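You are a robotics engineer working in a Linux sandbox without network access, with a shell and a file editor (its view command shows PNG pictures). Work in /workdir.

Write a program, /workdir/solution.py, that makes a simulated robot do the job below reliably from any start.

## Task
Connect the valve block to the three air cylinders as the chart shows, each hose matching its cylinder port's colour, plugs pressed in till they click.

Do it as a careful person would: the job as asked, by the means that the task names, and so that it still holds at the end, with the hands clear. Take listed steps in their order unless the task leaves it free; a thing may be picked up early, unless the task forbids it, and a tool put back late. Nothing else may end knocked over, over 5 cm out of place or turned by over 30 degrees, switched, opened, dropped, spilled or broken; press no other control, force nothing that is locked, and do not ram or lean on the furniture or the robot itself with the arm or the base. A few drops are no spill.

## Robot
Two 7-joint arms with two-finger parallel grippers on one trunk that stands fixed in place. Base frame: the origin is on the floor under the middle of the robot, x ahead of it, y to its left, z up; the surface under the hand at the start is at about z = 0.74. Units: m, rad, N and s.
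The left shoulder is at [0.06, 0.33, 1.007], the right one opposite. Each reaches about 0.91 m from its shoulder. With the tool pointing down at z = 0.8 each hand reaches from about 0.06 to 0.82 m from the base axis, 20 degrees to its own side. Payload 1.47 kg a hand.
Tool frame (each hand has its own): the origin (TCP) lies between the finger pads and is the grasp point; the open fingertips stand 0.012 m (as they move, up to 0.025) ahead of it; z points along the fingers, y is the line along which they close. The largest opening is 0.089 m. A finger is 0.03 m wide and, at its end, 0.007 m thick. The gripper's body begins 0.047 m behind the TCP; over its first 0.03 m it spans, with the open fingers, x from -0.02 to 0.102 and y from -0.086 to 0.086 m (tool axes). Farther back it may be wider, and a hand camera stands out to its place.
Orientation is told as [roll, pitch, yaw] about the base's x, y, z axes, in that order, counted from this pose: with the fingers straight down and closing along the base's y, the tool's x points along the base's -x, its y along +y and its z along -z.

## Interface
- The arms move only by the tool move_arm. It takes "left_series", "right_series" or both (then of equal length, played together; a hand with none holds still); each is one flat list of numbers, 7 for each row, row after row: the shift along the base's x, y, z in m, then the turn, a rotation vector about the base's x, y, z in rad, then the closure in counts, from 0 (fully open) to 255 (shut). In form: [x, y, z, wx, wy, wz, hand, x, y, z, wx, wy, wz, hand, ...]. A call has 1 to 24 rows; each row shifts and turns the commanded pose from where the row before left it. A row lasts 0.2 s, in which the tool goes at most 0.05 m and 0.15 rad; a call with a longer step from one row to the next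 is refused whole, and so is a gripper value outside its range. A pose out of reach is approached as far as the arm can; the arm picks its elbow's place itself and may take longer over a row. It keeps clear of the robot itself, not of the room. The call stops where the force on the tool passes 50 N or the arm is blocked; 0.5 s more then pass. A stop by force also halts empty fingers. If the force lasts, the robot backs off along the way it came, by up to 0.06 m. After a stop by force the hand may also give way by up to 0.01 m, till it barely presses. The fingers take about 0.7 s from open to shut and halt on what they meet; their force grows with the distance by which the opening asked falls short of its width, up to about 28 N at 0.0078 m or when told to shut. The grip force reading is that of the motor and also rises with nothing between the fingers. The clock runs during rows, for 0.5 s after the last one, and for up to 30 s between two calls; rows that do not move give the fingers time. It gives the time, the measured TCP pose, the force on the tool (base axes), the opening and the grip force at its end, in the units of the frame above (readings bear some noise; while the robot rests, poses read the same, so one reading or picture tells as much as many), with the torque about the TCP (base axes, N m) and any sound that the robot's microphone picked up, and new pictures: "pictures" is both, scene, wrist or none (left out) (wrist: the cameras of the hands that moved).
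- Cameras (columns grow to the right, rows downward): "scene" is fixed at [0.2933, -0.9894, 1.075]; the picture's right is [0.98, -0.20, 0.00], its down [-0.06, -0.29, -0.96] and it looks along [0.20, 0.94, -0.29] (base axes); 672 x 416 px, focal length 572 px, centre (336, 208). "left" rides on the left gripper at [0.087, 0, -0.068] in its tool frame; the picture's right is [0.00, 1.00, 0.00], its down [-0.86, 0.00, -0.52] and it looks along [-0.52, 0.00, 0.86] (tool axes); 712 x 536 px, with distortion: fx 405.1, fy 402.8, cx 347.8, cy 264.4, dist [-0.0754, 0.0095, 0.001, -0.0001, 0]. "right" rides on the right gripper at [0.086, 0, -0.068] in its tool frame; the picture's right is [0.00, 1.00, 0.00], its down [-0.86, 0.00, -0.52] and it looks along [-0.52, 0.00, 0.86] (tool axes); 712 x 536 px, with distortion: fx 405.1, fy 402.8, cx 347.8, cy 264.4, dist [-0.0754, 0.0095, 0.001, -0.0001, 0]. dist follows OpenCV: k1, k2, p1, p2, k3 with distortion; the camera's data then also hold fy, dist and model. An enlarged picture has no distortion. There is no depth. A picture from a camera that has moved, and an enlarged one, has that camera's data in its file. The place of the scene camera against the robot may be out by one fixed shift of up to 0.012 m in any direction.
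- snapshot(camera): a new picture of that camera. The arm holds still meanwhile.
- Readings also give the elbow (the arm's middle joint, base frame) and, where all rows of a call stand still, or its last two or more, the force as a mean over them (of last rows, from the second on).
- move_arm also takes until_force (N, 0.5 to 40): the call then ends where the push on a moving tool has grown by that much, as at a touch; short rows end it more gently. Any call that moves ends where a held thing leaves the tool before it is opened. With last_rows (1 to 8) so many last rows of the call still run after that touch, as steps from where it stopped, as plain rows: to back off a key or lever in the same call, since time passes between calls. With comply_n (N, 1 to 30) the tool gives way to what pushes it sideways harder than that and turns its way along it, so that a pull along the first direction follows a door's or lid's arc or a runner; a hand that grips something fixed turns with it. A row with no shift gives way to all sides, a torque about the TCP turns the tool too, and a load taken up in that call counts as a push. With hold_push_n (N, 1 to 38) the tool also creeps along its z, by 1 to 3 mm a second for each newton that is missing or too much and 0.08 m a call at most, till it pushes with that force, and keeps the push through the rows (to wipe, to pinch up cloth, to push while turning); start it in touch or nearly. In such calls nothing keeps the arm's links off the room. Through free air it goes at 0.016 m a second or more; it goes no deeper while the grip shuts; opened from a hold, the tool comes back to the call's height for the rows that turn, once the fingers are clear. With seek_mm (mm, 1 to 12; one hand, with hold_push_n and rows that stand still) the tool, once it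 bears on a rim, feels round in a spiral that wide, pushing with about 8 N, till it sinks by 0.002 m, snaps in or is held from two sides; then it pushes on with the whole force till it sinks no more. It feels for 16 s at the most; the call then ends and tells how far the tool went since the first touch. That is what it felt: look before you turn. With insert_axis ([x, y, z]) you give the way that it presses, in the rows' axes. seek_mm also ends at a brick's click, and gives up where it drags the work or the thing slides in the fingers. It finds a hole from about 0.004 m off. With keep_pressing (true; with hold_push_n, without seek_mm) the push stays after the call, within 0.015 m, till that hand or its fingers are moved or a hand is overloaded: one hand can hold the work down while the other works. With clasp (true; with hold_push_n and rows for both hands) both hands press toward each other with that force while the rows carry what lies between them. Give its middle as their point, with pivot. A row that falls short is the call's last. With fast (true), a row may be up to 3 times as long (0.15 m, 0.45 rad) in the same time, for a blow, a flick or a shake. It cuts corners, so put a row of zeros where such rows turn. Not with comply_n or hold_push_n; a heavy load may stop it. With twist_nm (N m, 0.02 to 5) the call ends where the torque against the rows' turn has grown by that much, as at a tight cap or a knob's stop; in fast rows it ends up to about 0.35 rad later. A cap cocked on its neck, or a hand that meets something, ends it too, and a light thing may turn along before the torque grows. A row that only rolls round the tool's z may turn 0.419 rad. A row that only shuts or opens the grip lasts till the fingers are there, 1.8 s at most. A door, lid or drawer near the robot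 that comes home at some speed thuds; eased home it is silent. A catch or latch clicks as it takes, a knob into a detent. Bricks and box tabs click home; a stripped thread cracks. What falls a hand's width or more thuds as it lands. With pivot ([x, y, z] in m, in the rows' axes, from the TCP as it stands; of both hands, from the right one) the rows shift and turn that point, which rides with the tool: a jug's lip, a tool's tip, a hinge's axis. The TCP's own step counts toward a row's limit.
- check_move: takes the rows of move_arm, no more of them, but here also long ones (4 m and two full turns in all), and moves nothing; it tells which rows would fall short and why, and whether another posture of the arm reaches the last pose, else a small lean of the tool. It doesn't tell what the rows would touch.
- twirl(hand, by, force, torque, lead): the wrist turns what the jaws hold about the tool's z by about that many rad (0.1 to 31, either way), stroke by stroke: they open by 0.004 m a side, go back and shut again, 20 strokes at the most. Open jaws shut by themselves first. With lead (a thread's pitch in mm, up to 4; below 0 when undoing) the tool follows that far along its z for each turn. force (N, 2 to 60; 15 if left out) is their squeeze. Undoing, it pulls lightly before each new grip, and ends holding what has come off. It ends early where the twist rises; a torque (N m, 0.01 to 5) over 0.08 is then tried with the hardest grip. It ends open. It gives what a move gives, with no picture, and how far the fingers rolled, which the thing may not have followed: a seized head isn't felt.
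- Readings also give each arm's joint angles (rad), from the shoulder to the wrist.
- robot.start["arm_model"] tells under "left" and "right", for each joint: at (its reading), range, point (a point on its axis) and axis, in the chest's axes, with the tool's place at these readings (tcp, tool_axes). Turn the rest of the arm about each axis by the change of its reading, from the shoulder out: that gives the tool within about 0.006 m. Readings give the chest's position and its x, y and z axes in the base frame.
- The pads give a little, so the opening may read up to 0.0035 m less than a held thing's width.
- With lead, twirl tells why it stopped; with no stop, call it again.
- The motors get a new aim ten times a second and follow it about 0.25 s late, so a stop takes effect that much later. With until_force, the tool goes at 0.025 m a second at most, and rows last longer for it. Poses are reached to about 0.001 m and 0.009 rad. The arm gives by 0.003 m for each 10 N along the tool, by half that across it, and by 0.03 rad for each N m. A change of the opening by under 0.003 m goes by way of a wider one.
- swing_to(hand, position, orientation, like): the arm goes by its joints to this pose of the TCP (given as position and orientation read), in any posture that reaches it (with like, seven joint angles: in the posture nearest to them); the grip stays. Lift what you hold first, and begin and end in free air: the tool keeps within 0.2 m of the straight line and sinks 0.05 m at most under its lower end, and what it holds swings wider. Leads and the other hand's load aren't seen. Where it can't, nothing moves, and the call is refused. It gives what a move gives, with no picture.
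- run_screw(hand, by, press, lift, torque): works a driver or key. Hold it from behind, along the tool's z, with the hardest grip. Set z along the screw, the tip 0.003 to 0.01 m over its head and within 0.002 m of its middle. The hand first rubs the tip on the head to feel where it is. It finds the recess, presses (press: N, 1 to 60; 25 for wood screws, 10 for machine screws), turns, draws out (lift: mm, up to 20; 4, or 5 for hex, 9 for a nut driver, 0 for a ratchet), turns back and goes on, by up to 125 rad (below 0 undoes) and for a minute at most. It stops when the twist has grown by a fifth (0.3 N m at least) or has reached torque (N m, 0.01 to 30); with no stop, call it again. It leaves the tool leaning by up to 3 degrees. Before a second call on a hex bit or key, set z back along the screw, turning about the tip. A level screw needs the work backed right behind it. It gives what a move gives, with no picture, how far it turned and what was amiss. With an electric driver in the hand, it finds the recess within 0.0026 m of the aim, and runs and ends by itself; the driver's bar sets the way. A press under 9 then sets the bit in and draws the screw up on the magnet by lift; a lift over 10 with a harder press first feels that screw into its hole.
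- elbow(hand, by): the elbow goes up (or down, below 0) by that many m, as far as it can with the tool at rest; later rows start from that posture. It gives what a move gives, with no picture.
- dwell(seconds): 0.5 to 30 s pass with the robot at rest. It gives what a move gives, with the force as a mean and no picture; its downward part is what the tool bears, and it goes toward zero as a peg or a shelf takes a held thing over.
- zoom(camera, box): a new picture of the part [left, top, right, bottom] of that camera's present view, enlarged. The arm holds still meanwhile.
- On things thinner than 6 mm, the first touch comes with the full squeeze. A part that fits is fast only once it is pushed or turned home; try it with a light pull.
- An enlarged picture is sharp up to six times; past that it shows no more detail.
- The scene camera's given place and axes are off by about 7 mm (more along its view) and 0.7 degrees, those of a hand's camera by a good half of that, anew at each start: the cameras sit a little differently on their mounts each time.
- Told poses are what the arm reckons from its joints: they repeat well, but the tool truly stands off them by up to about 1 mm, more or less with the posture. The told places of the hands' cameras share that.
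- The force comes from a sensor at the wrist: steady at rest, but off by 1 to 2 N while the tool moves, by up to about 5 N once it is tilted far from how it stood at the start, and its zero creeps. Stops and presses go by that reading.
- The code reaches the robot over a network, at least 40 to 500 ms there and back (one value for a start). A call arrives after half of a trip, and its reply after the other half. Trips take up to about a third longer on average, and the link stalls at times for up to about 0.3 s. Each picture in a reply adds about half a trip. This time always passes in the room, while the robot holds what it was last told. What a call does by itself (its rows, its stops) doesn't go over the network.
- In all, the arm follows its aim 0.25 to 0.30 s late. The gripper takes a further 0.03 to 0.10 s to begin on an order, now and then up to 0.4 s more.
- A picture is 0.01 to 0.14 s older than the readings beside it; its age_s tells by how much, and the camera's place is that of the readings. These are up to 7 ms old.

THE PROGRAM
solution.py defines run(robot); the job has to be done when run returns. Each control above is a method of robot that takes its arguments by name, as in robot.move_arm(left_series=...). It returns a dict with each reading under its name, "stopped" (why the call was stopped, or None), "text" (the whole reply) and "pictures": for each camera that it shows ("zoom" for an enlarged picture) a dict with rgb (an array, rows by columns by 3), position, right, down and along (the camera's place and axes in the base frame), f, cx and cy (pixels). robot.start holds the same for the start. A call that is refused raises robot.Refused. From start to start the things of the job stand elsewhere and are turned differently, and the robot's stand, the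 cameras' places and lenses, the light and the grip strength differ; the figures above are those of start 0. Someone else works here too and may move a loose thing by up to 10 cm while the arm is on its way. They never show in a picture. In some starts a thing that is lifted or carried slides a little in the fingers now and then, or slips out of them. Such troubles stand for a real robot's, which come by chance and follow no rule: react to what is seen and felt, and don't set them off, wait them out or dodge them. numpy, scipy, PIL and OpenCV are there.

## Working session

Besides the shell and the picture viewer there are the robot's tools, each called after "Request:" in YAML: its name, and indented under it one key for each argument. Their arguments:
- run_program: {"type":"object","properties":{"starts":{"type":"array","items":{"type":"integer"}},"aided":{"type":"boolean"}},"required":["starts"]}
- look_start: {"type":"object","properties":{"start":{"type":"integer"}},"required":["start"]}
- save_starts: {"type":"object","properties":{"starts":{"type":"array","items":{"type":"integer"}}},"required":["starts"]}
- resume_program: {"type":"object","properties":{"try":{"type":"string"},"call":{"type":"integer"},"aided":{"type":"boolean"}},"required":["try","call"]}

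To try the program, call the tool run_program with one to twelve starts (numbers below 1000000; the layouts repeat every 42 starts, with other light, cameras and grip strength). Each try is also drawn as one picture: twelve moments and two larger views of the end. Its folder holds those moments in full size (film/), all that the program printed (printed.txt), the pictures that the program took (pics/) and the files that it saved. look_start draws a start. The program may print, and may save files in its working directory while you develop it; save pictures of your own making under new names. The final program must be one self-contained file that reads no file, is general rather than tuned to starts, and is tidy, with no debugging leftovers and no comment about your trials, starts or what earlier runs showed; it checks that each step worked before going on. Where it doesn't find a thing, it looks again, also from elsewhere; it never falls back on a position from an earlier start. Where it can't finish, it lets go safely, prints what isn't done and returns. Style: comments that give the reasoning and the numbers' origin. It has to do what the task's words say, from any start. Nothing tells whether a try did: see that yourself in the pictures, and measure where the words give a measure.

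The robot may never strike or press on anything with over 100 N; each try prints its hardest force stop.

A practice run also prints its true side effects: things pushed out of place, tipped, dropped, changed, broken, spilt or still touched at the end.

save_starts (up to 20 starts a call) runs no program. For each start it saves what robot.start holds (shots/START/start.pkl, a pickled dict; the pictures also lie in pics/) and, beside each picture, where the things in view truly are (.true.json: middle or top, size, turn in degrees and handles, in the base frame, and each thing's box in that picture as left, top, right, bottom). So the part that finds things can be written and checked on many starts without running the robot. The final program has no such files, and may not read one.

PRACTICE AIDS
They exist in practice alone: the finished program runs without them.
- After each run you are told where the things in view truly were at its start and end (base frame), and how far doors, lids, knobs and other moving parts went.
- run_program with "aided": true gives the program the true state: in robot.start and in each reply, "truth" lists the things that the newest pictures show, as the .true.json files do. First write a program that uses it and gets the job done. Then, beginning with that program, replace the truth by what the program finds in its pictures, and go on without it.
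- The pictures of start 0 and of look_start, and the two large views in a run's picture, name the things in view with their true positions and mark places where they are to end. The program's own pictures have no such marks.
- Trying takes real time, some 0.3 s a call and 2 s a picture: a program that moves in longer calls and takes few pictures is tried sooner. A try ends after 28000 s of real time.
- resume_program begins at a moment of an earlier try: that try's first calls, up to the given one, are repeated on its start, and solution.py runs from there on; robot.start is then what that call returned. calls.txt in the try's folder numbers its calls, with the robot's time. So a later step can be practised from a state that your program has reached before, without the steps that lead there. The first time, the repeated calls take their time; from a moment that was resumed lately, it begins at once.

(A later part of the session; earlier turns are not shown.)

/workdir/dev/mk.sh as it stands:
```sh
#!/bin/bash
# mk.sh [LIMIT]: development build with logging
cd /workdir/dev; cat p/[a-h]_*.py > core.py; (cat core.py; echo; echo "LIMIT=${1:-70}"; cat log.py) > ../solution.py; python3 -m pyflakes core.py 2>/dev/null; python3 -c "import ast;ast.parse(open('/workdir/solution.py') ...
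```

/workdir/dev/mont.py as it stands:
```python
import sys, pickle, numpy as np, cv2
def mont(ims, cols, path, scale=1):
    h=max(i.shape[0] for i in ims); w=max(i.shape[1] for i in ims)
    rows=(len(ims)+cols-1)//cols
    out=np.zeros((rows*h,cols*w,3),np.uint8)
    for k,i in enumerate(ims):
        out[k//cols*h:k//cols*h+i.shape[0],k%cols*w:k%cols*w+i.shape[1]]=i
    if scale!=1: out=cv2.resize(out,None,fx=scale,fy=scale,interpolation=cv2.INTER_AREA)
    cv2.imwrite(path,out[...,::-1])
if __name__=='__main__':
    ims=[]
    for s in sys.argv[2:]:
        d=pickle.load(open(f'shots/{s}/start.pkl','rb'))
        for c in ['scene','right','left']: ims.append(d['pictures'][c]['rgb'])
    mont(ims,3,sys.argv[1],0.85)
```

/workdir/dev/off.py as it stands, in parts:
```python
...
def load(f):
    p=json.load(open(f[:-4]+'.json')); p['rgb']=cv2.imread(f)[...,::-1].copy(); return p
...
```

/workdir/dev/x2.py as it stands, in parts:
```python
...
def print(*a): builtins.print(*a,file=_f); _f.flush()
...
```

```bash
cd /workdir/dev; cat p/h_job.py
```

```text
# ---------------------------------------------------------------- the job

class Job:
    """Looks, takes the one step that is due, and looks again, till the chart is met."""

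    def __init__(self, robot):
        link, self.room = Link(robot), Room()
        left, right = Arm(link, self.room, "left"), Arm(link, self.room, "right")
        left.other, right.other = right, left
        self.arms = {"blue": left, "red": right}    # each takes the hoses that lie on its side
        self.wanted = []                    # the chart's hoses as (colour, first port, second port)
        self.seated = {}                    # the colour of the plug that has clicked into a port
        self.hoses = {colour: [] for colour in COLOURS}
        self.views = {}                     # of each colour whose hoses were not touched since
        self.cleared = 0                    # how often a hose was lifted off the fixture

    # ------------------------------------------------------------ the survey

    def first_sight(self, sights, read):
        """Try each (eye, target) with either hand till the picture can be read."""
        for (eye, target), arm, azimuth in itertools.product(sights, self.arms.values(), (0, 25, -25)):
            pose = Camera.pose(np.array(eye), np.array(target), azimuth)
            try:
                arm.other.park()
                joints = arm.free_posture(pose)
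                if joints is not None:
                    arm.travel(pose, joints)
                    view = arm.picture()
                    return view, read(view)
            except Trouble:
                continue
        raise Trouble("the valve block or the chart was not found")

    def survey(self):
        """Find the fixture and the chart, calibrate both cameras on the ports, read the chart."""
        room = self.room
        room.clear()
        for arm in self.arms.values():
            arm.grip(OPENING)
        _, place = self.first_sight([((x, y, 1.22), (x + 0.08, y, PORT_Z))
                                     for y in (0.05, 0.2, -0.1) for x in (0.52, 0.42)], find_fixture)
        room.add_fixture(*place)
        room.add_box((0.27, -2, 0), (2, 2, 1.02))       # the chart stands somewhere in here
        chart_view, chart = self.first_sight(
            [(room.place(x, y, 1.15), room.place(0.36, y, 0.87))
             for x in (0.0, 0.06) for y in (0.08, -0.08, 0.24)], Chart)
        self.furnish(place, chart)
        ports, views = np.array(list(room.ports.values())), []
        for arm in self.arms.values():
            # Near and far views tell a camera's shift from its turn.
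            arm.other.park()
            views += arm.tour(arm.viewpoints(ports, 5, (0.2, 0.27), 50)
                              + arm.viewpoints(ports, 3, (0.38, 0.48)))
        place = calibrate(views, place)
        chart_view.aim()
        chart = Chart(chart_view)
        self.furnish(place, chart)
        order = chart.cylinder_order(views, room)
        lines = [(colour, valve, order[cylinder]) for colour, valve, cylinder in chart.hoses]
        # Each arm serves the ports that are farthest from it first, while the way is still free.
        # Of a hose's two ports the nearer comes first, so that its other plug stays on the table.
        lines.sort(key=lambda line: (self.arms[line[0]].side * PORTS[line[0], line[2]][1],
                                     COLOURS.index(line[0])))
        self.wanted = [(colour, *sorted([("valve", valve), (colour, cylinder)],
                                        key=lambda key: -self.arms[colour].side * PORTS[key][1]))
                       for colour, valve, cylinder in lines]

    def furnish(self, place, chart):
        self.room.clear()
        self.room.add_fixture(*place)
        self.room.add_chart(chart.corner, chart.axes, chart.WIDTH, chart.HEIGHT)

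    # ------------------------------------------------------------ looking at the hoses

    def all_hoses(self):
        return [hose for colour in COLOURS for hose in self.hoses[colour]]

    def hose_at(self, key):
        return next((hose for hose in self.hoses[self.seated[key]] if key in hose.ports), None)

    def field(self, side):
        """Points over that side of the table and in the space where connected hoses arch."""
        table = itertools.product(np.linspace(-.13, .33, 8), side * np.linspace(.04, .53, 9), [.75])
        arches = itertools.product((-.02, .08, .18), (-.12, 0, .12), (.81, .88, .95))
        points = np.array([self.room.place(*point) for point in (*table, *arches)])
        return points[self.room.gaps(points) > 0.005]

    def look(self, colour):
        """Find the hoses of that colour, with more views for as long as something is unclear."""
        arm = self.arms[colour]
        arm.other.park()
        known = [hose.course[::6] for hose in self.hoses[colour]]
        views = arm.tour(arm.viewpoints(np.concatenate([self.field(arm.side)] + known), 6, (.38, .52)))
        earlier = self.hoses[colour]
        for attempt in range(3):
            self.note_empty_ports(views)
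            seated = self.standing_plugs(colour)
            loose = find_plugs(views, self.room, colour, seated)[:7 - len(seated)]
            hoses = find_hoses(views, self.room, seated + loose,
                               lambda first, second: self.expected(first, second, earlier))
            unclear = [hose for hose in hoses if len(hose.plugs) < 2 or (hose.ports and hose.margin < 8)]
            pressing = len(hoses) < 3 or any(hose.ports for hose in unclear)
            if attempt == 2 or not (pressing or (unclear and attempt == 0)):
                break
            if len(hoses) < 3:
                arm = arm if attempt == 0 else arm.other
                arm.other.park()
                views += arm.tour(arm.viewpoints(self.field(arm.side), 4, (0.4, 0.55)))
            else:
                points = np.concatenate([np.vstack([hose.course[::5], hose.course[-4:]])
                                         for hose in unclear])
                views += arm.tour(arm.viewpoints(points, 3, (0.24, 0.36), 35))
        self.hoses[colour], self.views[colour] = hoses, views
        # The same views show how the connected hoses of the other colour stand by now.
        other = COLOURS[1 - COLOURS.index(colour)]
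        if other not in self.views:
            arches = find_hoses(views, self.room, self.standing_plugs(other),
                                lambda first, second: self.expected(first, second, []))
            self.hoses[other] = arches + [hose for hose in self.hoses[other] if not hose.ports]
        self.note_obstacles()

    def standing_plugs(self, colour):
        return [standing(self.room, colour, key) for key in self.seated if self.seated[key] == colour]

    def note_empty_ports(self, views):
        """A plug has come out again if it is not seen while the port's hole is."""
        for key, colour in list(self.seated.items()):
            if rise_in_port(views, self.room, colour, key)[1] > 1.5 and sum(
                    np.isfinite(port_pixel(view, key[0], self.room.ports[key])[0]) for view in views) > 1:
                del self.seated[key]

    def note_obstacles(self):
        points = np.concatenate([np.zeros((0, 3))] + [hose.course[::2] for hose in self.all_hoses()])
        self.room.hoses = points[points[:, 2] > PORT_Z + 0.015]
        self.room.posts = np.reshape([self.room.ports[key] + BARREL_L * Z for key in self.seated],
                                     (-1, 3))

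    def expected(self, first, second, earlier):
        """What speaks for two plugs sharing a hose apart from the pictures, in units of cost."""
        if first.port or second.port:
            return 12 * any({first.port, second.port} == set(line[1:]) for line in self.wanted)
        for hose in earlier:
            if sum(norm(plug.tip - old.tip) < 0.006 for plug in (first, second) for old in hose.plugs) == 2:
                return min(hose.margin, 12)
        # A hose that has not been used lies in a U with its plugs side by side.
        apart = first.middle() - second.middle()
        return 6 * (first.way @ second.way > 0.98 and abs(norm(apart) - 0.047) < 0.006
                    and abs(apart @ first.way) < 0.008)

    def obstacles(self, hose=None, plug=None, point=None):
        """The plugs and the hoses as spheres, less what is to be gripped: the plug, and its
        hose round the point. Without a point, all that is loose of that hose is left out."""
        solid = [p.spheres() for colour in COLOURS for p in self.standing_plugs(colour)]
        soft = [NO_SPHERES]
        for other in self.all_hoses():
            if other is not hose or point is not None:
                solid += [p.spheres() for p in other.plugs if p is not plug and not p.port]
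                spheres = other.spheres()
                soft.append(spheres[norm(spheres[:, :3] - point) > 0.04] if other is hose else spheres)
        return np.concatenate([NO_SPHERES] + solid), np.concatenate(soft)

    # ------------------------------------------------------------ deciding

    def missing(self):
        """The chart's hoses that are not in yet, or whose two plugs are not of one hose."""
        def crossed(first, second):
            hose = self.hose_at(first) if self.seated[first] in self.views else None
            return hose and second not in hose.ports and len(hose.plugs) == 2 and hose.margin > 8

        return [(colour, first, second) for colour, first, second in self.wanted
                if first not in self.seated or second not in self.seated or crossed(first, second)]

    def step(self):
        """Do the next thing; True once all is done and has been seen to be so."""
        if not self.wanted:
            return self.survey()
        missing = self.missing()
        for colour in COLOURS:
            due = not missing or colour == missing[0][0] or not self.hoses[colour]
            if due and colour not in self.views:
                return self.look(colour)
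        if not missing:
            return self.check_seats()
        colour, first, second = missing[0]
        for hose in self.all_hoses():
            if not hose.ports and self.cleared < 6 and self.lies_on_fixture(hose):
                if hose.colour not in self.views:
                    return self.look(hose.colour)
                self.cleared += 1
                return self.shift(hose, hose.plugs[0], HOSE_L / 2)
        if first in self.seated and second in self.seated:
            return self.pull_out(second)
        if second in self.seated:
            first, second = second, first
        if first in self.seated:
            hose = self.hose_at(first)
            if len(hose.plugs) < 2:
                return self.shift(hose, None, 0.08)
            if len(hose.ports) == 2:
                return self.pull_out(next(key for key in hose.ports if key != first))
            return self.connect([(hose, next(plug for plug in hose.plugs if not plug.port))], second)
        ends = [(hose, plug) for hose in self.hoses[colour] if not hose.ports for plug in hose.plugs]
        if not ends:
            del self.views[colour]
            raise Trouble(f"no loose {colour} hose was found")
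        return self.connect(ends, first)

    def lies_on_fixture(self, hose):
        ports = np.array(list(self.room.ports.values()))
        points = np.concatenate([hose.course] + [plug.spheres()[:, :3] for plug in hose.plugs])
        return norm(points[points[:, 2] > PORT_Z - 0.004][:, None] - ports).min(initial=9) < 0.03

    def connect(self, ends, key):
        """Bring the best of these ends (hose, plug) into the port, or else to a better place."""
        colour, side = ends[0][0].colour, self.arms[ends[0][0].colour].side

        def awkward(end):
            # A hose on top of it would be carried off, and those nearer the fixture be swept up.
            hose, plug = end
            return (4 * sum(hose.lies_under(other) for other in self.all_hoses())
                    + 8 * side * self.room.local(plug.tip)[1] + (len(hose.plugs) < 2)
                    + 6 * side * self.room.local(hose.course)[:, 1].mean())

        options = []
        for arm, extra in ((self.arms[colour], 0), (self.arms[colour].other, 2.5)):
            angles = [angle for angle in ANGLES
                      if entries(arm, in_hand(colour, angle), key, *self.obstacles(ends[0][0]))]
            for hose, plug in ends:
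                found = grips(arm, plug, angles, BEHIND, BITES, *self.obstacles(hose, plug, plug.at(.04)))
                options += [(awkward((hose, plug)) + extra + cost, arm, hose, plug, pose, joints)
                            for cost, pose, joints in found[:3]]
            if options:
                break
        best = min(ends, key=awkward)
        # A little chance keeps a grip that fails from being tried again and again.
        option = min(options, key=lambda option: option[0] + arm.chance.uniform(0, 0.2), default=None)
        if option is None or option[0] > awkward(best) + 4:
            return self.shift(*best, 0.03)
        _, arm, hose, plug, pose, joints = option
        held = self.take_plug(arm, plug, pose, joints)
        self.deliver(arm, hose, held, key)

    # ------------------------------------------------------------ handling

    def take_plug(self, arm, plug, pose, joints):
        """Grip and lift a loose plug, after a last look; gives it in the tool frame."""
        views = self.views.pop(plug.colour)
        arm.other.park()
        arm.travel((pose[0] + 0.05 * Z, pose[1]), joints)
        near = arm.close_up(plug.middle(), 0.04)
        fresh = fit_plug(views + [near] * 3, plug, sinking(self.room), 0.001, 0.05)
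        if plug_misfit([near], plug.colour, fresh.tip[None], fresh.way[None])[0, 0] > 1.6:
            raise Trouble("the plug is no longer where it was")
        fresh = levelled(fresh)
        spin = turn(np.cross(plug.way, fresh.way))
        position, axes = fresh.middle() + spin @ (pose[0] - plug.middle()), spin @ pose[1]
        position[2] += max(0.001 - self.room.gaps(position + OUTLINE @ axes.T).min(), 0)
        self.close_on(arm, position, axes)
        if abs(arm.width() - 2 * BARREL_R) > 0.003:
            arm.grip(OPENING)
            raise Trouble("the fingers did not close on the barrel")
        held = fresh.seen_from(arm.pose())
        arm.slide(arm.pose()[0] + 0.05 * Z)
        return centred(held)

    def close_on(self, arm, position, axes):
        arm.slide(position + 0.02 * Z, axes)
        arm.slide(position, axes, step=0.005, until_force=7)
        if norm(arm.pose()[0] - position) > 0.004:
            raise Trouble("the fingers met something on their way down")
        arm.grip(0)

    def carry(self, arm, held, anchor, pose, joints, highest=0.87):
        """Swing with a held plug: low, so that its hose stays down, and within the hose's reach."""
        def wish(position, axes):
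            tip = position + axes @ held.tip
            cost = 40 * np.maximum(tip[:, 2] - highest, 0)
            cost += 100 * np.maximum(0.03 - self.room.gaps(tip), 0)
            cost += 400 * np.maximum(0.03 - norm(tip[:, None] - self.room.posts).min(1, initial=9), 0)
            return cost if anchor is None else cost + 100 * np.maximum(norm(tip - anchor) - 0.28, 0)

        if arm.holds():
            arm.travel(pose, joints, wish)
        if not arm.holds():
            raise Trouble("the hose slipped out of the fingers")

    def anchor(self, hose):
        """The place of the port that holds the other end of a hose in the hand, if any."""
        return next((self.room.ports[key] for key in hose.ports if key in self.seated), None)

    def deliver(self, arm, hose, held, key):
        """Press the held plug into the port; if that fails, lay it down for a new grip."""
        self.forget(hose)
        try:
            found = entries(arm, held, key, *self.obstacles())
            if not found:
                raise Trouble("there is no way into the port with this grip")
            _, azimuth, outer, joints = found[0]
            self.carry(arm, held, self.anchor(hose), upright(held, outer, azimuth), joints)
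            self.press_in(arm, held, key, azimuth)
        except Trouble:
            if arm.holds():
                arm.other.park()
                self.lay_down(arm, held, self.anchor(hose))
            raise

    def forget(self, hose):
        """A hose in the hand is no longer where it was seen."""
        self.views.pop(hose.colour, None)
        self.hoses[hose.colour] = [other for other in self.hoses[hose.colour] if other is not hose]
        self.note_obstacles()

    def press_in(self, arm, held, key, azimuth):
        """From the outer point: hover over the port, have the other hand's camera measure the
        plug, press till it clicks, let go. The hand ends at the outer point in any case."""
        port, outer = self.room.ports[key], arm.pose()
        try:
            for _ in range(5):
                hover = upright(held, port + HOVER * Z, azimuth)
                arm.slide(*hover, until_force=6)
                if norm(arm.pose()[0] - hover[0]) > 0.005 or not arm.holds():
                    raise Trouble("the plug did not get over its port")
                before, held = held, self.measure(arm, held)
                home = upright(held, port - PIN_L * Z, azimuth)
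                if (self.room.gaps(home[0] + OUTLINE @ home[1].T).min() < -0.001
                        or not entries(arm, held, key, *self.obstacles(), [azimuth])):
                    raise Trouble("the plug has slid too far in the fingers")
                if norm(held.tip - before.tip) > 0.004 or held.way @ before.way < np.cos(0.1):
                    continue                # after a large correction, measure again
                arm.slide(*upright(held, port + 0.003 * Z, azimuth), step=0.01)
                # The latch takes about 10 N; the search only has to cover what the camera missed.
                reply = arm.rows([np.zeros(6)] * 3, hold_push_n=18, seek_mm=3, insert_axis=[0, 0, -1])
                if re.search(r"heard:.*(snap|click)", reply["text"]):
                    self.seated[key] = held.colour
                    return self.let_go(arm)
                arm.slide(arm.pose()[0] + (port[2] + HOVER - held.carried(arm.pose()).tip[2]) * Z)
            raise Trouble("the plug did not click in")
        finally:
            arm.slide(*outer, until_force=6)
            self.note_obstacles()

    def let_go(self, arm):
        """Open, and draw back along the fingers till they are clear of the plug."""
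        arm.grip(OPENING)
        position, axes = arm.pose()
        arm.slide(position - 0.035 * axes[:, 2])

    def measure(self, arm, held):
        """The held plug as the other hand's camera shows it from the side, in the tool frame."""
        pose, watcher, views = arm.pose(), arm.other, []
        guess, across = held.carried(pose), pose[1][:, 1]

        def penalty(tips, ways):            # the pads keep the barrel in their middle plane
            off = (tips - Plug.MIDDLE * ways - pose[0]) @ across
            return 0.04 * ((off / 0.0007) ** 2 + (ways @ across / 0.03) ** 2
                           + (norm(tips - guess.tip) / 0.01) ** 2)

        pin, blockers = guess.at(np.array([0, 0.008, 0.016])), np.concatenate(self.obstacles())
        blockers[:, 3] += 0.004
        for attempt in range(4):
            if attempt:
                views += watcher.tour(watcher.viewpoints(pin, 1, (0.22, 0.38), 10,
                                                         1e3 * np.outer(across, across), blockers),
                                      pin[2], 0.04)
            elif Camera.shows(watcher.pose(), pin).all() and norm(watcher.pose()[0] - pin[0]) < 0.32:
                views.append(watcher.close_up(pin[2], 0.04))
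            if views:
                plug = fit_plug(views[-1:], guess, penalty, 0.004, 0.2, 20)
                pinned = (views[-1].inside("brass", plug.at(np.array([.002, .005]))) > 0.001).all()
                if plug.misfit < 1.55 and pinned and abs(views[-1].axes[:, 2] @ across) > 0.4:
                    return centred(plug.seen_from(pose))
        if not arm.holds():
            raise Trouble("the plug slipped out of the fingers")
        return held

    def shift(self, hose, plug, distance):
        """Take the hose about that far from one end and lay that end where it is easy to grip."""
        colour, course, options = hose.colour, hose.course_from(plug), []
        views = self.views.pop(colour)
        for arm in (self.arms[colour], self.arms[colour].other):
            for index in sorted(range(3, len(course) - (15 if hose.ports else 3), 2),
                                key=lambda index: abs(index * STEP - distance)):
                way = unit(course[index - 2] - course[index + 2])
                piece = Plug(colour, course[index] + (PIN_L + 0.015) * way, way)
                found = grips(arm, piece, (90, 70, 110), 0, (0.008, 0.004, 0.002, 0.0005, -0.001),
                              *self.obstacles(hose, None, course[index]))
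                options += [(cost + 10 * abs(index * STEP - distance) + arm.chance.uniform(0, 0.5),
                             arm, index, pose, joints) for cost, pose, joints in found[:1]]
                if len(options) == 5:
                    break
            if options:
                break
        else:
            raise Trouble(f"a {colour} hose cannot be reached")
        _, arm, index, (position, axes), joints = min(options, key=lambda option: option[0])
        arm.other.park()
        arm.travel((position + 0.05 * Z, axes), joints)
        if arm.close_up(course[index], 0.04).inside(colour, course[index]) < -0.004:
            raise Trouble("the hose is no longer where it was")
        # The hose is so thin that the fingertips have to go right down to the table.
        if course[index][2] < TABLE + 0.005:
            position[2] += TABLE - (position + OUTLINE @ axes.T)[:, 2].min()
        self.close_on(arm, position, axes)
        end = course[0] + Plug.LENGTH * unit(course[0] - course[1])
        held = Plug(colour, end, end - course[index]).seen_from(arm.pose())
        self.forget(hose)
        arm.slide(arm.pose()[0] + norm(held.tip) * Z, until_force=6)
        self.lay_down(arm, held, self.anchor(hose))

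    def lay_down(self, arm, held, anchor):
        """Lay the held end on a free part of the table, trailing out what hangs from the hand."""
        reach, side = norm(held.tip), self.arms[held.colour].side
        for goal in resting_places(self.arms[held.colour], held.colour, side, anchor,
                                   np.concatenate(self.obstacles())):
            position, axes = level(held, goal)
            above = position + max(reach - 0.06, 0) * goal.way + (reach + 0.02) * Z, axes
            joints = arm.free_posture(above, brushing=True)
            if (joints is not None and arm.solve((position, axes), joints) is not None
                    and self.room.gaps(position + OUTLINE @ axes.T).min() > 0.001):
                self.carry(arm, held, anchor, above, joints, max(above[0][2], 0.87))
                arm.slide(position, axes, until_force=6)
                arm.grip(OPENING)
                arm.slide(arm.pose()[0] + 0.05 * Z)
                return
        raise Trouble("there is no place to lay the hose down")

    def seize(self, key, rise=0.0):
        """Grip the plug that stands in the port, coming as the hand leaves after pressing one in.

        Gives the arm, the plug in its tool frame and the outer pose."""
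        colour = self.seated[key]
        solid, soft = self.obstacles()
        solid = solid[norm((solid[:, :3] - self.room.ports[key])[:, :2]) > 0.001]
        for angle, arm in itertools.product(ANGLES, (self.arms[colour], self.arms[colour].other)):
            held = in_hand(colour, angle)
            for _, azimuth, outer, joints in entries(arm, held, key, solid, soft)[:1]:
                self.views.pop(colour, None)
                arm.other.park()
                arm.travel(upright(held, outer, azimuth), joints)
                outer = arm.pose()
                position, axes = upright(held, standing(self.room, colour, key, rise).tip, azimuth)
                arm.slide(position - 0.035 * axes[:, 2], axes, until_force=6)
                arm.slide(position, axes, until_force=6)
                if norm(arm.pose()[0] - position) > 0.004:
                    arm.slide(*outer, until_force=6)
                    raise Trouble("the fingers did not get round the plug")
                arm.grip(0)
                return arm, held, outer
        raise Trouble("a plug in its port cannot be reached")

    def pull_out(self, key):
        """Take a plug out of a port to which its hose does not belong, and lay it down."""
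        hose = self.hose_at(key)
        arm, held, outer = self.seize(key)
        arm.slide(arm.pose()[0] + (PIN_L + HOVER) * Z, step=0.005, until_force=25)
        del self.seated[key]
        self.forget(hose)
        arm.slide(*outer, until_force=6)
        self.lay_down(arm, held, self.anchor(hose))

    def check_seats(self):
        """Look closely at every plug, and press again the first that stands proud of its port."""
        views = []
        for arm in self.arms.values():
            arm.other.park()
            plugs = np.array([self.room.ports[key] + Z * BARREL_L / 2 for key in self.seated
                              if arm.side * PORTS[key][1] >= 0])
            views += arm.tour(arm.viewpoints(plugs, 3, (0.26, 0.36), 20), plugs.mean(0), 0.11)
        for key, colour in self.seated.items():
            rise, misfit = rise_in_port(views, self.room, colour, key)
            if rise > 0.0016 and misfit < 1.5:
                arm, _, outer = self.seize(key, rise)
                arm.rows([np.zeros(6)] * 12, hold_push_n=18, seek_mm=1, insert_axis=[0, 0, -1])
                self.let_go(arm)
                arm.slide(*outer, until_force=6)
                return False
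        self.note_empty_ports(views)
        if len(self.seated) < len(PORTS):
            self.views.clear()
        return len(self.seated) == len(PORTS)

    def come_clear(self):
        """Let go of whatever is held, as low as can be, and raise the hands."""
        for arm in self.arms.values():
            if arm.holds():
                arm.slide(arm.pose()[0] * (1, 1, 0) + TABLE * Z, until_force=4)
            if arm.closure == 255:
                arm.grip(OPENING)
            position, axes = arm.pose()
            if self.room.gaps(position + OUTLINE @ axes.T).min() < 0.025:
                arm.slide(position + 0.04 * Z, until_force=10)


def run(robot):
    job, last_trouble = Job(robot), None
    # Without mishaps the job takes about 30 steps: a look before each of the twelve plugs.
    for _ in range(120):
        try:
            job.come_clear()
            if job.step():
                break
        except Trouble as trouble:
            last_trouble = trouble
    else:
        left = [f"{colour} hose from {first} to {second}" for colour, first, second in job.missing()]
        print("Not done:", "; ".join(left) or "checking the job", f"({last_trouble})")
    for action in (job.come_clear, *(arm.park for arm in job.arms.values())):
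        try:
            action()
        except Trouble as trouble:
            print("A hand may not be clear:", trouble)
```

```bash
cd /workdir/dev; cat log.py; cat off.py; cat pp.py; cat m.py
```

```text
# ======== development logging (not part of the final program)
import builtins, time, json, traceback, sys
_f=open('log.txt','a'); _meta=open('meta.jsonl','a'); NC=[0]; STACK=['']; LK=[None]
np.set_printoptions(precision=4,suppress=True,linewidth=220)
def log(*a): builtins.print('%4d %6.1f'%(NC[0],LK[0].readings['t'] if LK[0] else 0),' '*len(STACK),*a,file=_f); _f.flush()
def meta(**k): _meta.write(json.dumps(k,default=lambda o:o.tolist())+'\n'); _meta.flush()
def things():
    T=LK[0].readings.get('truth'); return (T['things'] if isinstance(T,dict) else T) or []
def near_truth(p):
    T=[t for t in things() if 'plug' in t['name']]
    if not T: return ''
    t=min(T,key=lambda t:norm(p.at(.021)-t['centre'])); return 'err %s tilt %d/%d'%(np.round((p.at(.021)-t['centre'])*1e3,1),t['tilt'],np.degrees(np.arccos(abs(p.way[2]))))
_call=Link.call
def call(s,control,**kw):
    LK[0]=s; r=_call(s,control,**kw); NC[0]+=1
    if control in('snapshot','zoom'): meta(n=NC[0],tag=STACK[-1],camera=kw['camera'],r={k:v for k,v in s.readings.items() if k not in('pictures','text','arm_model') and 'times' not in k})
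    heard=[l for l in r['text'].split('\n') if 'heard' in l]
    h=kw.get('hand') or ('left' if 'left_series' in kw else 'right')
    if 'seek_mm' in kw: log('seek',[l[-30:] for l in r['text'].split('\n') if 'went' in l],heard,r[h+'_contact_force'],(r['stopped'] or '')[30:90])
    elif r['stopped'] or heard: log('STOP',control,(r['stopped'] or '')[:170],heard,r.get(h+'_contact_force'))
    return r
Link.call=call
def P(p): return p if not isinstance(p,Plug) else '<%s %s %s %.2f>'%(p.port or '',np.round(p.middle(),3),np.round(p.way,2),p.misfit)
def wrap(name,before=None,after=None):
    f=getattr(Job,name)
    def g(s,*a,**k):
        if before: log(name,before(s,*a))
        STACK.append(name)
        try: r=f(s,*a,**k)
        except Trouble as e:
            if name=='step': log('TROUBLE',e)
            raise
        finally: STACK.pop()
        if after: after(s,r,*a)
        return r
    setattr(Job,name,g)
def scene(s,P0=None,half=0.3):
    sc=LK[0].robot.start['pictures']['scene']; d=(s.room.place(0.08,0,0.86) if P0 is None else P0)-sc['position']; z=d@sc['along']; u=sc['cx']+sc['f']*(d@sc['right'])/z; v=sc['cy']+sc['f']*(d@sc['down'])/z
    w=min(335,max(56,sc['f']*half/z)); h=w*0.618; u=np.clip(u,w,672-w); v=np.clip(v,h,416-h); STACK.append('scene'); LK[0].call('zoom',camera='scene',box=[int(x) for x in(u-w,v-h,u+w,v+h)]); STACK.pop()
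_furnish=Job.furnish
def furnish(s,place,chart):
    _furnish(s,place,chart); meta(cal=[place]+[a.camera.error for a in s.arms.values()],cast=[None if a.camera.cast is None else [float(x) for x in a.camera.cast] for a in s.arms.values()],chart=[chart.corner,chart.axes]); log('furnish',place,chart.corner-s.room.origin)
Job.furnish=furnish
def surveyed(s,r):
    for a in s.arms.values(): log(np.round(a.camera.error*1e3,1))
    log(s.wanted)
def looked(s,r,c):
    meta(look=c,upto=NC[0],views=len(s.views[c]),seated=[[*k,v] for k,v in s.seated.items()],hoses=[dict(plugs=[[p.colour,p.tip,p.way,p.port] for p in h.plugs],course=np.round(h.course,4),margin=h.margin) for h in s.all_hoses()])
    for h in s.hoses[c]: log('  hose m=%.0f'%h.margin,*[P(p) for p in h.plugs],'under' if any(h.lies_under(o) for o in s.all_hoses()) else '','top %.2f'%h.course[:,2].max())
    if s.seated: log('  rises',' '.join('%s%d:%.1f/%.1f'%(k[0][0],k[1],*(np.array(rise_in_port(s.views[c],s.room,v,k))*[1e3,1])) for k,v in s.seated.items()))
wrap('step'); wrap('survey',after=surveyed); wrap('look',lambda s,c:c,looked)
wrap('connect',lambda s,e,k:(len(e),k))
wrap('take_plug',lambda s,a,p,pose,q:(a.name,P(p),'angle %.0f'%np.degrees(np.arccos(p.way@pose[1][:,2])),np.round(q,1)),lambda s,r,a,*_:log('  held',np.round(r.tip*1e3,1),np.round(r.way,2),'w',a.width()))
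wrap('close_on',after=lambda s,r,a,*_:log('  shut w',a.width(),'F',a.reading('contact_force')))
wrap('press_in',lambda s,a,h,k,az:(k,az,np.round(a.joints(),1)),lambda s,*_:scene(s))
wrap('measure',after=lambda s,r,a,h:log('  measured d',np.round((r.tip-h.tip)*1e3,1),'dpitch %.1f'%np.degrees(np.cross(h.way,r.way)[1]),'BLIND' if r is h else '',near_truth(r.carried(a.pose()))))
wrap('let_go',lambda s,a:scene(s,a.pose()[0]+0.05*Z,0.25) or '')
wrap('shift',lambda s,h,p,d:(h.colour,P(p),d)); wrap('lay_down',lambda s,a,h,an:(a.name,np.round(h.tip,3)),lambda s,r,a,*_:(log('  laid',a.pose()[0]),scene(s,a.pose()[0])))
wrap('seize',lambda s,*a:a); wrap('pull_out',lambda s,k:k); wrap('check_seats',lambda s:'')
_fit=fit_plug
def fit_plug(views,guess,*a):
    p=_fit(views,guess,*a)
    if STACK[-1]=='take_plug': log('  refit',np.round((p.tip-guess.tip)*1e3,1),'%.2f'%p.misfit,np.round(plug_misfit(views[-1:],p.colour,p.tip[None],p.way[None])[0,0],2),near_truth(p))
    if STACK[-1]=='measure': log('  watch misfit %.2f'%p.misfit,'sight',np.round(views[-1].axes[:,2],2),'%.2f'%norm(views[-1].position-p.tip))
    return p
_rise=rise_in_port
def rise_in_port(views,room,c,k):
    r=_rise(views,room,c,k)
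    if STACK[-1]=='check_seats': log('  seat',k,np.round(r[0]*1e3,1),np.round(r[1],2))
    return r
_step=Job.step; LIMIT=globals().get('LIMIT',70); TR=[0,0]
class Enough(Exception): pass
def step(s):
    TR[1]+=1
    if TR[1]>LIMIT or TR[0]>12: raise Enough()
    try: return _step(s)
    except Trouble: TR[0]+=1; raise
Job.step=step
_run=run
def run(robot):
    t=time.time()
    try: _run(robot); log('END real %d s'%(time.time()-t))
    except Enough: log('ENOUGH real %d s'%(time.time()-t))
    except Exception: log('CRASH',traceback.format_exc())
import sys,glob,json,pickle,time,re; sys.path.insert(0,'/workdir/dev')
from core import *
from mont import mont
np.set_printoptions(precision=4,suppress=True,linewidth=200)
def load(f):
    p=json.load(open(f[:-4]+'.json')); p['rgb']=cv2.imread(f)[...,::-1].copy(); return p
def toolof(p):
    C=np.array([p['right'],p['down'],p['along']]).T
    R=C@np.array([Y,about(Y,-31)@-X,about(Y,-31)@Z]); return np.array(p['position'])-R@Camera.PLACE,R
class Run:
    def __init__(s,run):
        s.dir=f'/workdir/runs/{run}'; F={int(f.split('/')[-1].split('_')[0]):f for f in glob.glob(s.dir+'/pics/*.png')}
        M=[json.loads(l) for l in open(s.dir+'/meta.jsonl')]; s.M=[m for m in M if 'n' in m]
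        for m,n in zip(s.M,sorted(n for n in F if n>0)): m['file']=F[n]
        s.C={'left':Camera(),'right':Camera()}; s.room=Room()
        for c in M:
            if 'cal' in c:
                for h,e,k in zip(('left','right'),c['cal'][1:],c['cast']): s.C[h].error=np.array(e); s.C[h].cast=k
                s.room.add_fixture(c['cal'][0][:2],c['cal'][0][2]); s.room.add_chart(np.array(c['chart'][0]),np.array(c['chart'][1]),Chart.WIDTH,Chart.HEIGHT)
    def pose(s,m,h): return np.array(m['r'][h+'_position']),Rotation.from_euler('xyz',m['r'][h+'_orientation']).as_matrix()@DOWN
    def view(s,m,shade=True):
        h=m['camera']; p=load(m['file']); full='left_position' in m['r']; tool=s.pose(m,h) if full else toolof(p); v=View(p,tool,s.C[h]); v.rgb=p['rgb'] if p.get('dist') is None else cv2.undistort(p['rgb'],v.lens,np.array(p['dist']))
        return v.shade(s.room,[(s.pose(m,k),m['r'][k+'_gripper_width']) for k in('left','right')] if full else [(tool,0.026)]) if shade else v
    def looks(s):
        out=[]; prev=None
        for m in s.M:
            if m['tag'].startswith('look'):
                if prev!=m['tag']+m['camera'] or (m['tag']=='look' and len(out[-1])==6): out.append([])
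                out[-1].append(m)
            prev=m['tag']+m['camera']
        return out
    def truth(s,ms):
        P=[]
        for m in ms:
            T=m['r'].get('truth') or []; T=T['things'] if isinstance(T,dict) else T; h=None
            for t in T:
                if 'plug' in t['name']:
                    a=np.radians(t['yaw']-90); d=np.radians(90-t['tilt']); u=np.array([np.cos(a)*np.cos(d),np.sin(a)*np.cos(d),-np.sin(d)])
                    p=Plug(t['name'].split()[0],np.array(t['centre'])+0.021*u,u); p.hose=h; p.raw=t
                    if all(norm(p.at(.021)-o.at(.021))>0.004 for o in P): P.append(p)
                else: h=np.array(t['centre'])
        return P
def draw(v,plugs=(),curves=()):
    im=v.rgb.copy()
    for k,c in enumerate(curves): cv2.polylines(im,[(v.project(c)[0]*4).astype(np.int32)],False,[(0,255,0),(255,255,0),(0,255,255),(255,0,255),(255,255,255),(255,128,0)][k%6],1,cv2.LINE_AA,2)
    for p in plugs:
        a,b=(v.project(p.at(np.array([0,.05])))[0]*4).astype(int); cv2.line(im,tuple(a),tuple(b),(255,255,255),1,cv2.LINE_AA,2); cv2.circle(im,tuple(a),8,(0,255,0),-1,cv2.LINE_AA,2)
    return im
"python3 dev/pp.py run cols scale n1 n2 ... (call numbers, or a-b[:tag])"
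import sys,glob,json; sys.path.insert(0,'/workdir/dev')
from mont import mont
import cv2
run,cols,sc=sys.argv[1],int(sys.argv[2]),float(sys.argv[3])
F={int(f.split('/')[-1].split('_')[0]):f for f in glob.glob(f'/workdir/runs/{run}/pics/*.png')}
M=[json.loads(l) for l in open(f'/workdir/runs/{run}/meta.jsonl')]; M=[m for m in M if 'n' in m]
N=sorted(n for n in F if n>0); file={m['n']:F[n] for m,n in zip(M,N)}
ims=[]
for a in sys.argv[4:]:
    a,_,tag=a.partition(':'); lo,_,hi=a.partition('-'); lo=int(lo); hi=int(hi or lo)
    for m in M:
        if lo<=m['n']<=hi and (not tag or m['tag'] in tag.split(',')) and m['n'] in file:
            im=cv2.imread(file[m['n']])[...,::-1].copy(); cv2.putText(im,f"{m['n']} {m['tag']}",(5,25),0,0.9,(255,255,0),2); ims.append(im)
mont(ims,cols,'/workdir/view/a.png',sc)
import sys; sys.path.insert(0,'/workdir/dev')
from mont import mont
import cv2
a=sys.argv[1:]
cols=int(a[0]); sc=float(a[1])
mont([cv2.imread(f)[...,::-1] for f in a[2:]],cols,'/workdir/view/a.png',sc)
```

```bash
cd /workdir/dev; ./mk.sh 4; tail -3 ../solution.py; grep -n "^LIMIT" ../solution.py
```

```text
1743 core.py
    try: _run(robot); log('END real %d s'%(time.time()-t))
    except Enough: log('ENOUGH real %d s'%(time.time()-t))
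    except Exception: log('CRASH',traceback.format_exc())
1745:LIMIT=4
```

Request:
run_program:
  starts: [0,3]
  aided: true

```text
start 0: the program ran to its end; ended at 158 s after 79 calls; force stops 0; side effects: none; picture: runs/016_start0/film.png
truly, at the start (base frame, m): blue air hose middle [0.583, 0.226, 0.743]; blue hose plug middle [0.457, 0.248, 0.747], turned -89.0 degrees; blue hose plug middle [0.457, 0.201, 0.747], turned -89.0 degrees; red air hose middle [0.549, -0.248, 0.743]; red hose plug middle [0.439, -0.185, 0.747], turned -112.0 degrees; red hose plug middle [0.421, -0.229, 0.747], turned -112.0 degrees; blue air hose middle [0.514, 0.286, 0.743]; blue hose plug middle [0.407, 0.339, 0.747], turned -121.0 degrees; blue hose plug middle [0.383, 0.299, 0.747], turned -121.0 degrees; blue air hose middle [0.67, 0.376, 0.743]; blue hose plug middle [0.545, 0.407, 0.747], turned -93.0 degrees; blue hose plug middle [0.543, 0.36, 0.747], turned -93.0 degrees; red air hose middle [0.7, -0.346, 0.743]; red hose plug middle [0.584, -0.293, 0.747], turned -104.0 degrees; red hose plug middle [0.572, -0.338, 0.747], turned -104.0 degrees; red air hose middle [0.599, -0.531, 0.743]
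truly, at the end (base frame, m): blue air hose middle [0.583, 0.226, 0.743]; blue hose plug middle [0.457, 0.248, 0.747], turned -89.0 degrees; blue hose plug middle [0.457, 0.201, 0.747], turned -89.0 degrees; red air hose middle [0.63, -0.167, 0.744]; red hose plug middle [0.528, -0.23, 0.748], turned -53.0 degrees; red hose plug middle [0.5, -0.167, 0.747], turned -97.0 degrees; blue air hose middle [0.514, 0.286, 0.743]; blue hose plug middle [0.407, 0.339, 0.747], turned -121.0 degrees; blue hose plug middle [0.383, 0.299, 0.747], turned -121.0 degrees; blue air hose middle [0.67, 0.376, 0.743]; blue hose plug middle [0.545, 0.407, 0.747], turned -93.0 degrees; blue hose plug middle [0.543, 0.36, 0.747], turned -93.0 degrees; red air hose middle [0.7, -0.346, 0.743]; red hose plug middle [0.584, -0.293, 0.747], turned -104.0 degrees; red hose plug middle [0.572, -0.338, 0.747], turned -104.0 degrees; red air hose middle [0.599, -0.531, 0.743]

start 3: the program ran to its end; ended at 142 s after 85 calls; force stops 0; side effects: none; picture: runs/016_start3/film.png
truly, at the start (base frame, m): blue air hose middle [0.682, 0.23, 0.743]; blue hose plug middle [0.553, 0.234, 0.747], turned -81.0 degrees; blue hose plug middle [0.561, 0.187, 0.747], turned -81.0 degrees; red air hose middle [0.615, -0.198, 0.743]; red hose plug middle [0.489, -0.226, 0.747], turned -67.0 degrees; red hose plug middle [0.508, -0.27, 0.747], turned -67.0 degrees; blue air hose middle [0.75, 0.261, 0.745]; blue hose plug middle [0.635, 0.321, 0.747], turned -108.0 degrees; blue hose plug middle [0.623, 0.269, 0.747], turned -102.0 degrees; blue air hose middle [0.689, 0.308, 0.744]; blue hose plug middle [0.564, 0.337, 0.747], turned -93.0 degrees; blue hose plug middle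 [0.562, 0.293, 0.747], turned -92.0 degrees; red air hose middle [0.688, -0.346, 0.748]; red hose plug middle [0.578, -0.281, 0.747], turned -106.0 degrees; red hose plug middle [0.565, -0.326, 0.747], turned -106.0 degrees; red air hose middle [0.78, -0.357, 0.743]
truly, at the end (base frame, m): blue air hose middle [0.682, 0.23, 0.743]; blue hose plug middle [0.553, 0.234, 0.747], turned -81.0 degrees; blue hose plug middle [0.561, 0.187, 0.747], turned -81.0 degrees; red air hose middle [0.623, -0.065, 0.804]; red hose plug middle [0.578, 0.058, 0.787], turned -82.0 degrees; red hose plug middle [0.532, -0.219, 0.747], turned -36.0 degrees; blue air hose middle [0.75, 0.261, 0.745]; blue hose plug middle [0.635, 0.321, 0.747], turned -108.0 degrees; blue hose plug middle [0.623, 0.269, 0.747], turned -102.0 degrees; blue air hose middle [0.689, 0.308, 0.744]; blue hose plug middle [0.564, 0.337, 0.747], turned -93.0 degrees; blue hose plug middle [0.562, 0.293, 0.747], turned -92.0 degrees; red air hose middle [0.688, -0.346, 0.748]; red hose plug middle [0.578, -0.281, 0.747], turned -106.0 degrees; red hose plug middle [0.565, -0.326, 0.747], turned -106.0 degrees; red air hose middle [0.78, -0.357, 0.743]
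```

```bash
cd /workdir/runs; cat 016_start0/log.txt; echo; cat 016_start3/log.txt
```

```text
   7   15.7     furnish [0.48 0.   0.  ] [0.2924 0.2175 0.743 ]
  40   72.1     furnish [ 0.478  -0.0045  0.0022] [0.2893 0.2196 0.743 ]
  40   72.1    [-1.6  0.7 -6.6  0.   3.4 -2.5  0.2  1.7  0.2 -1.3  0.1 -1.4  0.3]
  40   72.1    [ 0.4 -2.3 -1.7  4.5 -2.6 -2.7 -0.2  3.6  0.1 -2.1  0.   0.2 -0. ]
  40   72.1    [('red', ('valve', 1), ('red', 0)), ('blue', ('valve', 2), ('blue', 2)), ('red', ('valve', 5), ('red', 1)), ('blue', ('valve', 0), ('blue', 1)), ('red', ('red', 2), ('valve', 4)), ('blue', ('blue', 0), ('valve', 3))]
  40   72.1    look red
  52   95.6      hose m=30 < [ 0.58  -0.34   0.747] [-0.97  0.25 -0.  ] 0.60> < [ 0.592 -0.294  0.747] [-0.96  0.26 -0.  ] 0.76>  top 0.75
  52   95.6      hose m=29 < [ 0.523 -0.438  0.747] [-0.77  0.64 -0.  ] 0.63> < [ 0.493 -0.474  0.747] [-0.77  0.64  0.  ] 0.63>  top 0.75
  52   95.6      hose m=31 < [ 0.446 -0.188  0.747] [-0.92  0.39 -0.  ] 0.75> < [ 0.428 -0.231  0.747] [-0.92  0.38 -0.  ] 0.76>  top 0.75
  52   95.6    look blue
  65  123.0      hose m=30 < [0.549 0.36  0.747] [-1.    0.06 -0.  ] 0.59> < [0.552 0.407 0.747] [-1.    0.06 -0.  ] 0.59>  top 0.75
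  65  123.0      hose m=29 < [0.413 0.336 0.747] [-0.85  0.53 -0.  ] 0.67> < [0.389 0.296 0.747] [-0.86  0.51 -0.  ] 0.76>  top 0.75
  65  123.0      hose m=30 < [0.464 0.249 0.747] [-1.   -0.01 -0.  ] 0.75> < [0.465 0.202 0.747] [-1.   -0.01 -0.  ] 0.77>  top 0.75
  65  123.0    connect (6, ('valve', 1))
  65  123.0     take_plug ('right', '< [ 0.446 -0.188  0.747] [-0.92  0.39 -0.  ] 0.75>', 'angle 56', array([0.2, 0.4, 0. , 1.9, 0.3, 1.3, 0.4]))
  68  137.2        refit [-0.2 -0.1  0.2] 0.68 0.41 err [ 0.6 -0.3  0.5] tilt 90/89
  71  143.1        shut w 0.014 F [ 0.1 -0.2 -0.1]
  72  144.8       held [-23.3  -0.   43.9] [-0.83 -0.    0.56] w 0.014
  73  147.7     lay_down ('right', array([-0.023, -0.   ,  0.044]))
  77  157.2       laid [ 0.5511 -0.219   0.8213]
  78  157.2    TROUBLE swing_to was refused: it found no way there; nothing moved
  78  157.2   ENOUGH real 199 s

   7   14.2     furnish [ 0.588 -0.004  0.   ] [0.2762 0.0669 0.743 ]
  40   58.4     furnish [ 0.578  -0.0041  0.0007] [0.2736 0.0693 0.743 ]
  40   58.4    [-5.2 -2.6  2.2 -7.8 -6.4  2.7 -0.7  0.9  0.2  0.   0.7 -0.5 -0.3]
  40   58.4    [ -3.5   1.8  -0.5 -10.4   2.8   1.9   3.4   4.1  -0.9   0.5   0.5  -0.2  -0. ]
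  40   58.4    [('red', ('valve', 1), ('red', 0)), ('blue', ('valve', 2), ('blue', 2)), ('red', ('valve', 5), ('red', 1)), ('blue', ('valve', 0), ('blue', 1)), ('red', ('red', 2), ('valve', 4)), ('blue', ('blue', 0), ('valve', 3))]
  40   58.4    look red
  52   76.4      hose m=29 < [ 0.586 -0.281  0.747] [-0.96  0.28 -0.  ] 0.54> < [ 0.573 -0.326  0.747] [-0.96  0.28 -0.  ] 0.55>  top 0.76
  52   76.4      hose m=30 < [ 0.496 -0.223  0.747] [-0.92 -0.39 -0.  ] 0.63> < [ 0.515 -0.266  0.747] [-0.92 -0.39 -0.  ] 0.66>  top 0.75
  52   76.4      hose m=37 < [ 0.668 -0.402  0.747] [-0.98 -0.2   0.  ] 0.70> < [ 0.659 -0.356  0.747] [-0.98 -0.18 -0.  ] 1.12> under top 0.75
  52   76.4    look blue
  65  100.7      hose m=30 < [0.572 0.338 0.747] [-1.    0.06 -0.  ] 0.49> < [0.57  0.294 0.747] [-1.    0.03 -0.  ] 0.50>  top 0.75
  65  100.7      hose m=30 < [0.561 0.236 0.747] [-0.99 -0.16 -0.  ] 0.57> < [0.569 0.19  0.747] [-0.99 -0.15  0.  ] 0.61> under top 0.75
  65  100.7      hose m=30 < [0.631 0.268 0.747] [-0.98  0.2  -0.  ] 0.58> < [0.642 0.319 0.747] [-0.95  0.31 -0.  ] 0.71> under top 0.75
  65  100.7    connect (6, ('valve', 1))
  65  100.7     take_plug ('right', '< [ 0.496 -0.223  0.747] [-0.92 -0.39 -0.  ] 0.63>', 'angle 56', array([ 0.3,  0.6, -0. ,  1.6, -0.1,  1.5, -0.1]))
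  68  113.9        refit [ 0.2 -0.4  0.3] 0.57 0.4 err [1.1 0.5 1. ] tilt 90/88
  71  117.9        shut w 0.0137 F [-0.5 -0.7  1.1]
  72  119.1       held [-23.1  -0.   43.6] [-0.83 -0.    0.56] w 0.0137
  75  125.4     press_in (('valve', 1), 10, array([ 1.1,  0.6,  0. ,  2.1,  1.2, -0.8, -0.5]))
  78  131.6         watch misfit 1.15 sight [-0.26 -0.95 -0.18] 0.24
  78  131.6        measured d [1.9 0.  1.5] dpitch -1.4  err [0.4 0.2 0.2] tilt 2/1
  80  137.1      seek ['touch: [-0.0003, 0.0, -0.0152]'] ['heard: snap'] [3.7, -0.1, -0.9]  it sank and bears again, or is held from two sides; the com
  81  137.1      let_go 
  85  141.5   ENOUGH real 205 s
```

```bash
cd /workdir/runs; ls 016_start0; tail -14 016_start0/calls.txt | cut -c1-420; grep -c . 016_start0/calls.txt; grep -n -i refus 016_start*/calls.txt | cut -c1-400; python3 - <<'E'
import pickle
s=pickle.load(open('/workdir/shots/0/start.pkl','rb'))
print(s['arm_model']['right'])
E
```

```text
calls.txt
film
film.png
log.txt
meta.jsonl
pics
printed.txt
solution.py
65 123.4 s snapshot
66 134.5 s swing_to
67 137.2 s swing_to
68 137.6 s zoom
69 139.5 s move_arm
70 141.6 s move_arm
71 143.1 s move_arm
72 144.8 s move_arm
73 147.7 s swing_to
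74 150.5 s swing_to
75 154.3 s move_arm
76 155.6 s move_arm
77 157.2 s move_arm
78 157.7 s zoom
78
{'at': [1.51372, -0.88052, -0.82764, 2.03697, -0.61453, 1.75144, -2.36178], 'range': [[-3.05433, 3.05433], [-2.02458, 2.05949], [-3.05433, 3.05433], [-0.05236, 3.15905], [-3.05433, 3.05433], [-1.65806, 3.10669], [-3.05433, 3.05433]], 'point': [[0.06, -0.33, 0.0], [0.06, -0.33, 0.0], [0.0471, -0.5556, 0.1866], [0.087, -0.5352, 0.214], [0.3497, -0.3377, 0.3378], [0.3497, -0.3377, 0.3378], [0.4036, -0.2841, 0.2408]], 'axis': [[0.0, 0.0, 1.0], [-0.9984, 0.057, 0.0], [-0.0439, -0.7698, 0.6368], [-0.6487, 0.5067, 0.5678], [0.6985, 0.6927, 0.1799], [-0.7043, 0.7099, 0.0008], [-0.0004, 0.0006, -1.0]], 'slides': [False, False, False, False, False, False, False], 'tcp': [0.4035, -0.284, 0.091], 'tool_axes': [[-1.0, -0.0016, 0.0004], [-0.0016, 1.0, 0.0006], [-0.0004, 0.0006, -1.0]]}
```

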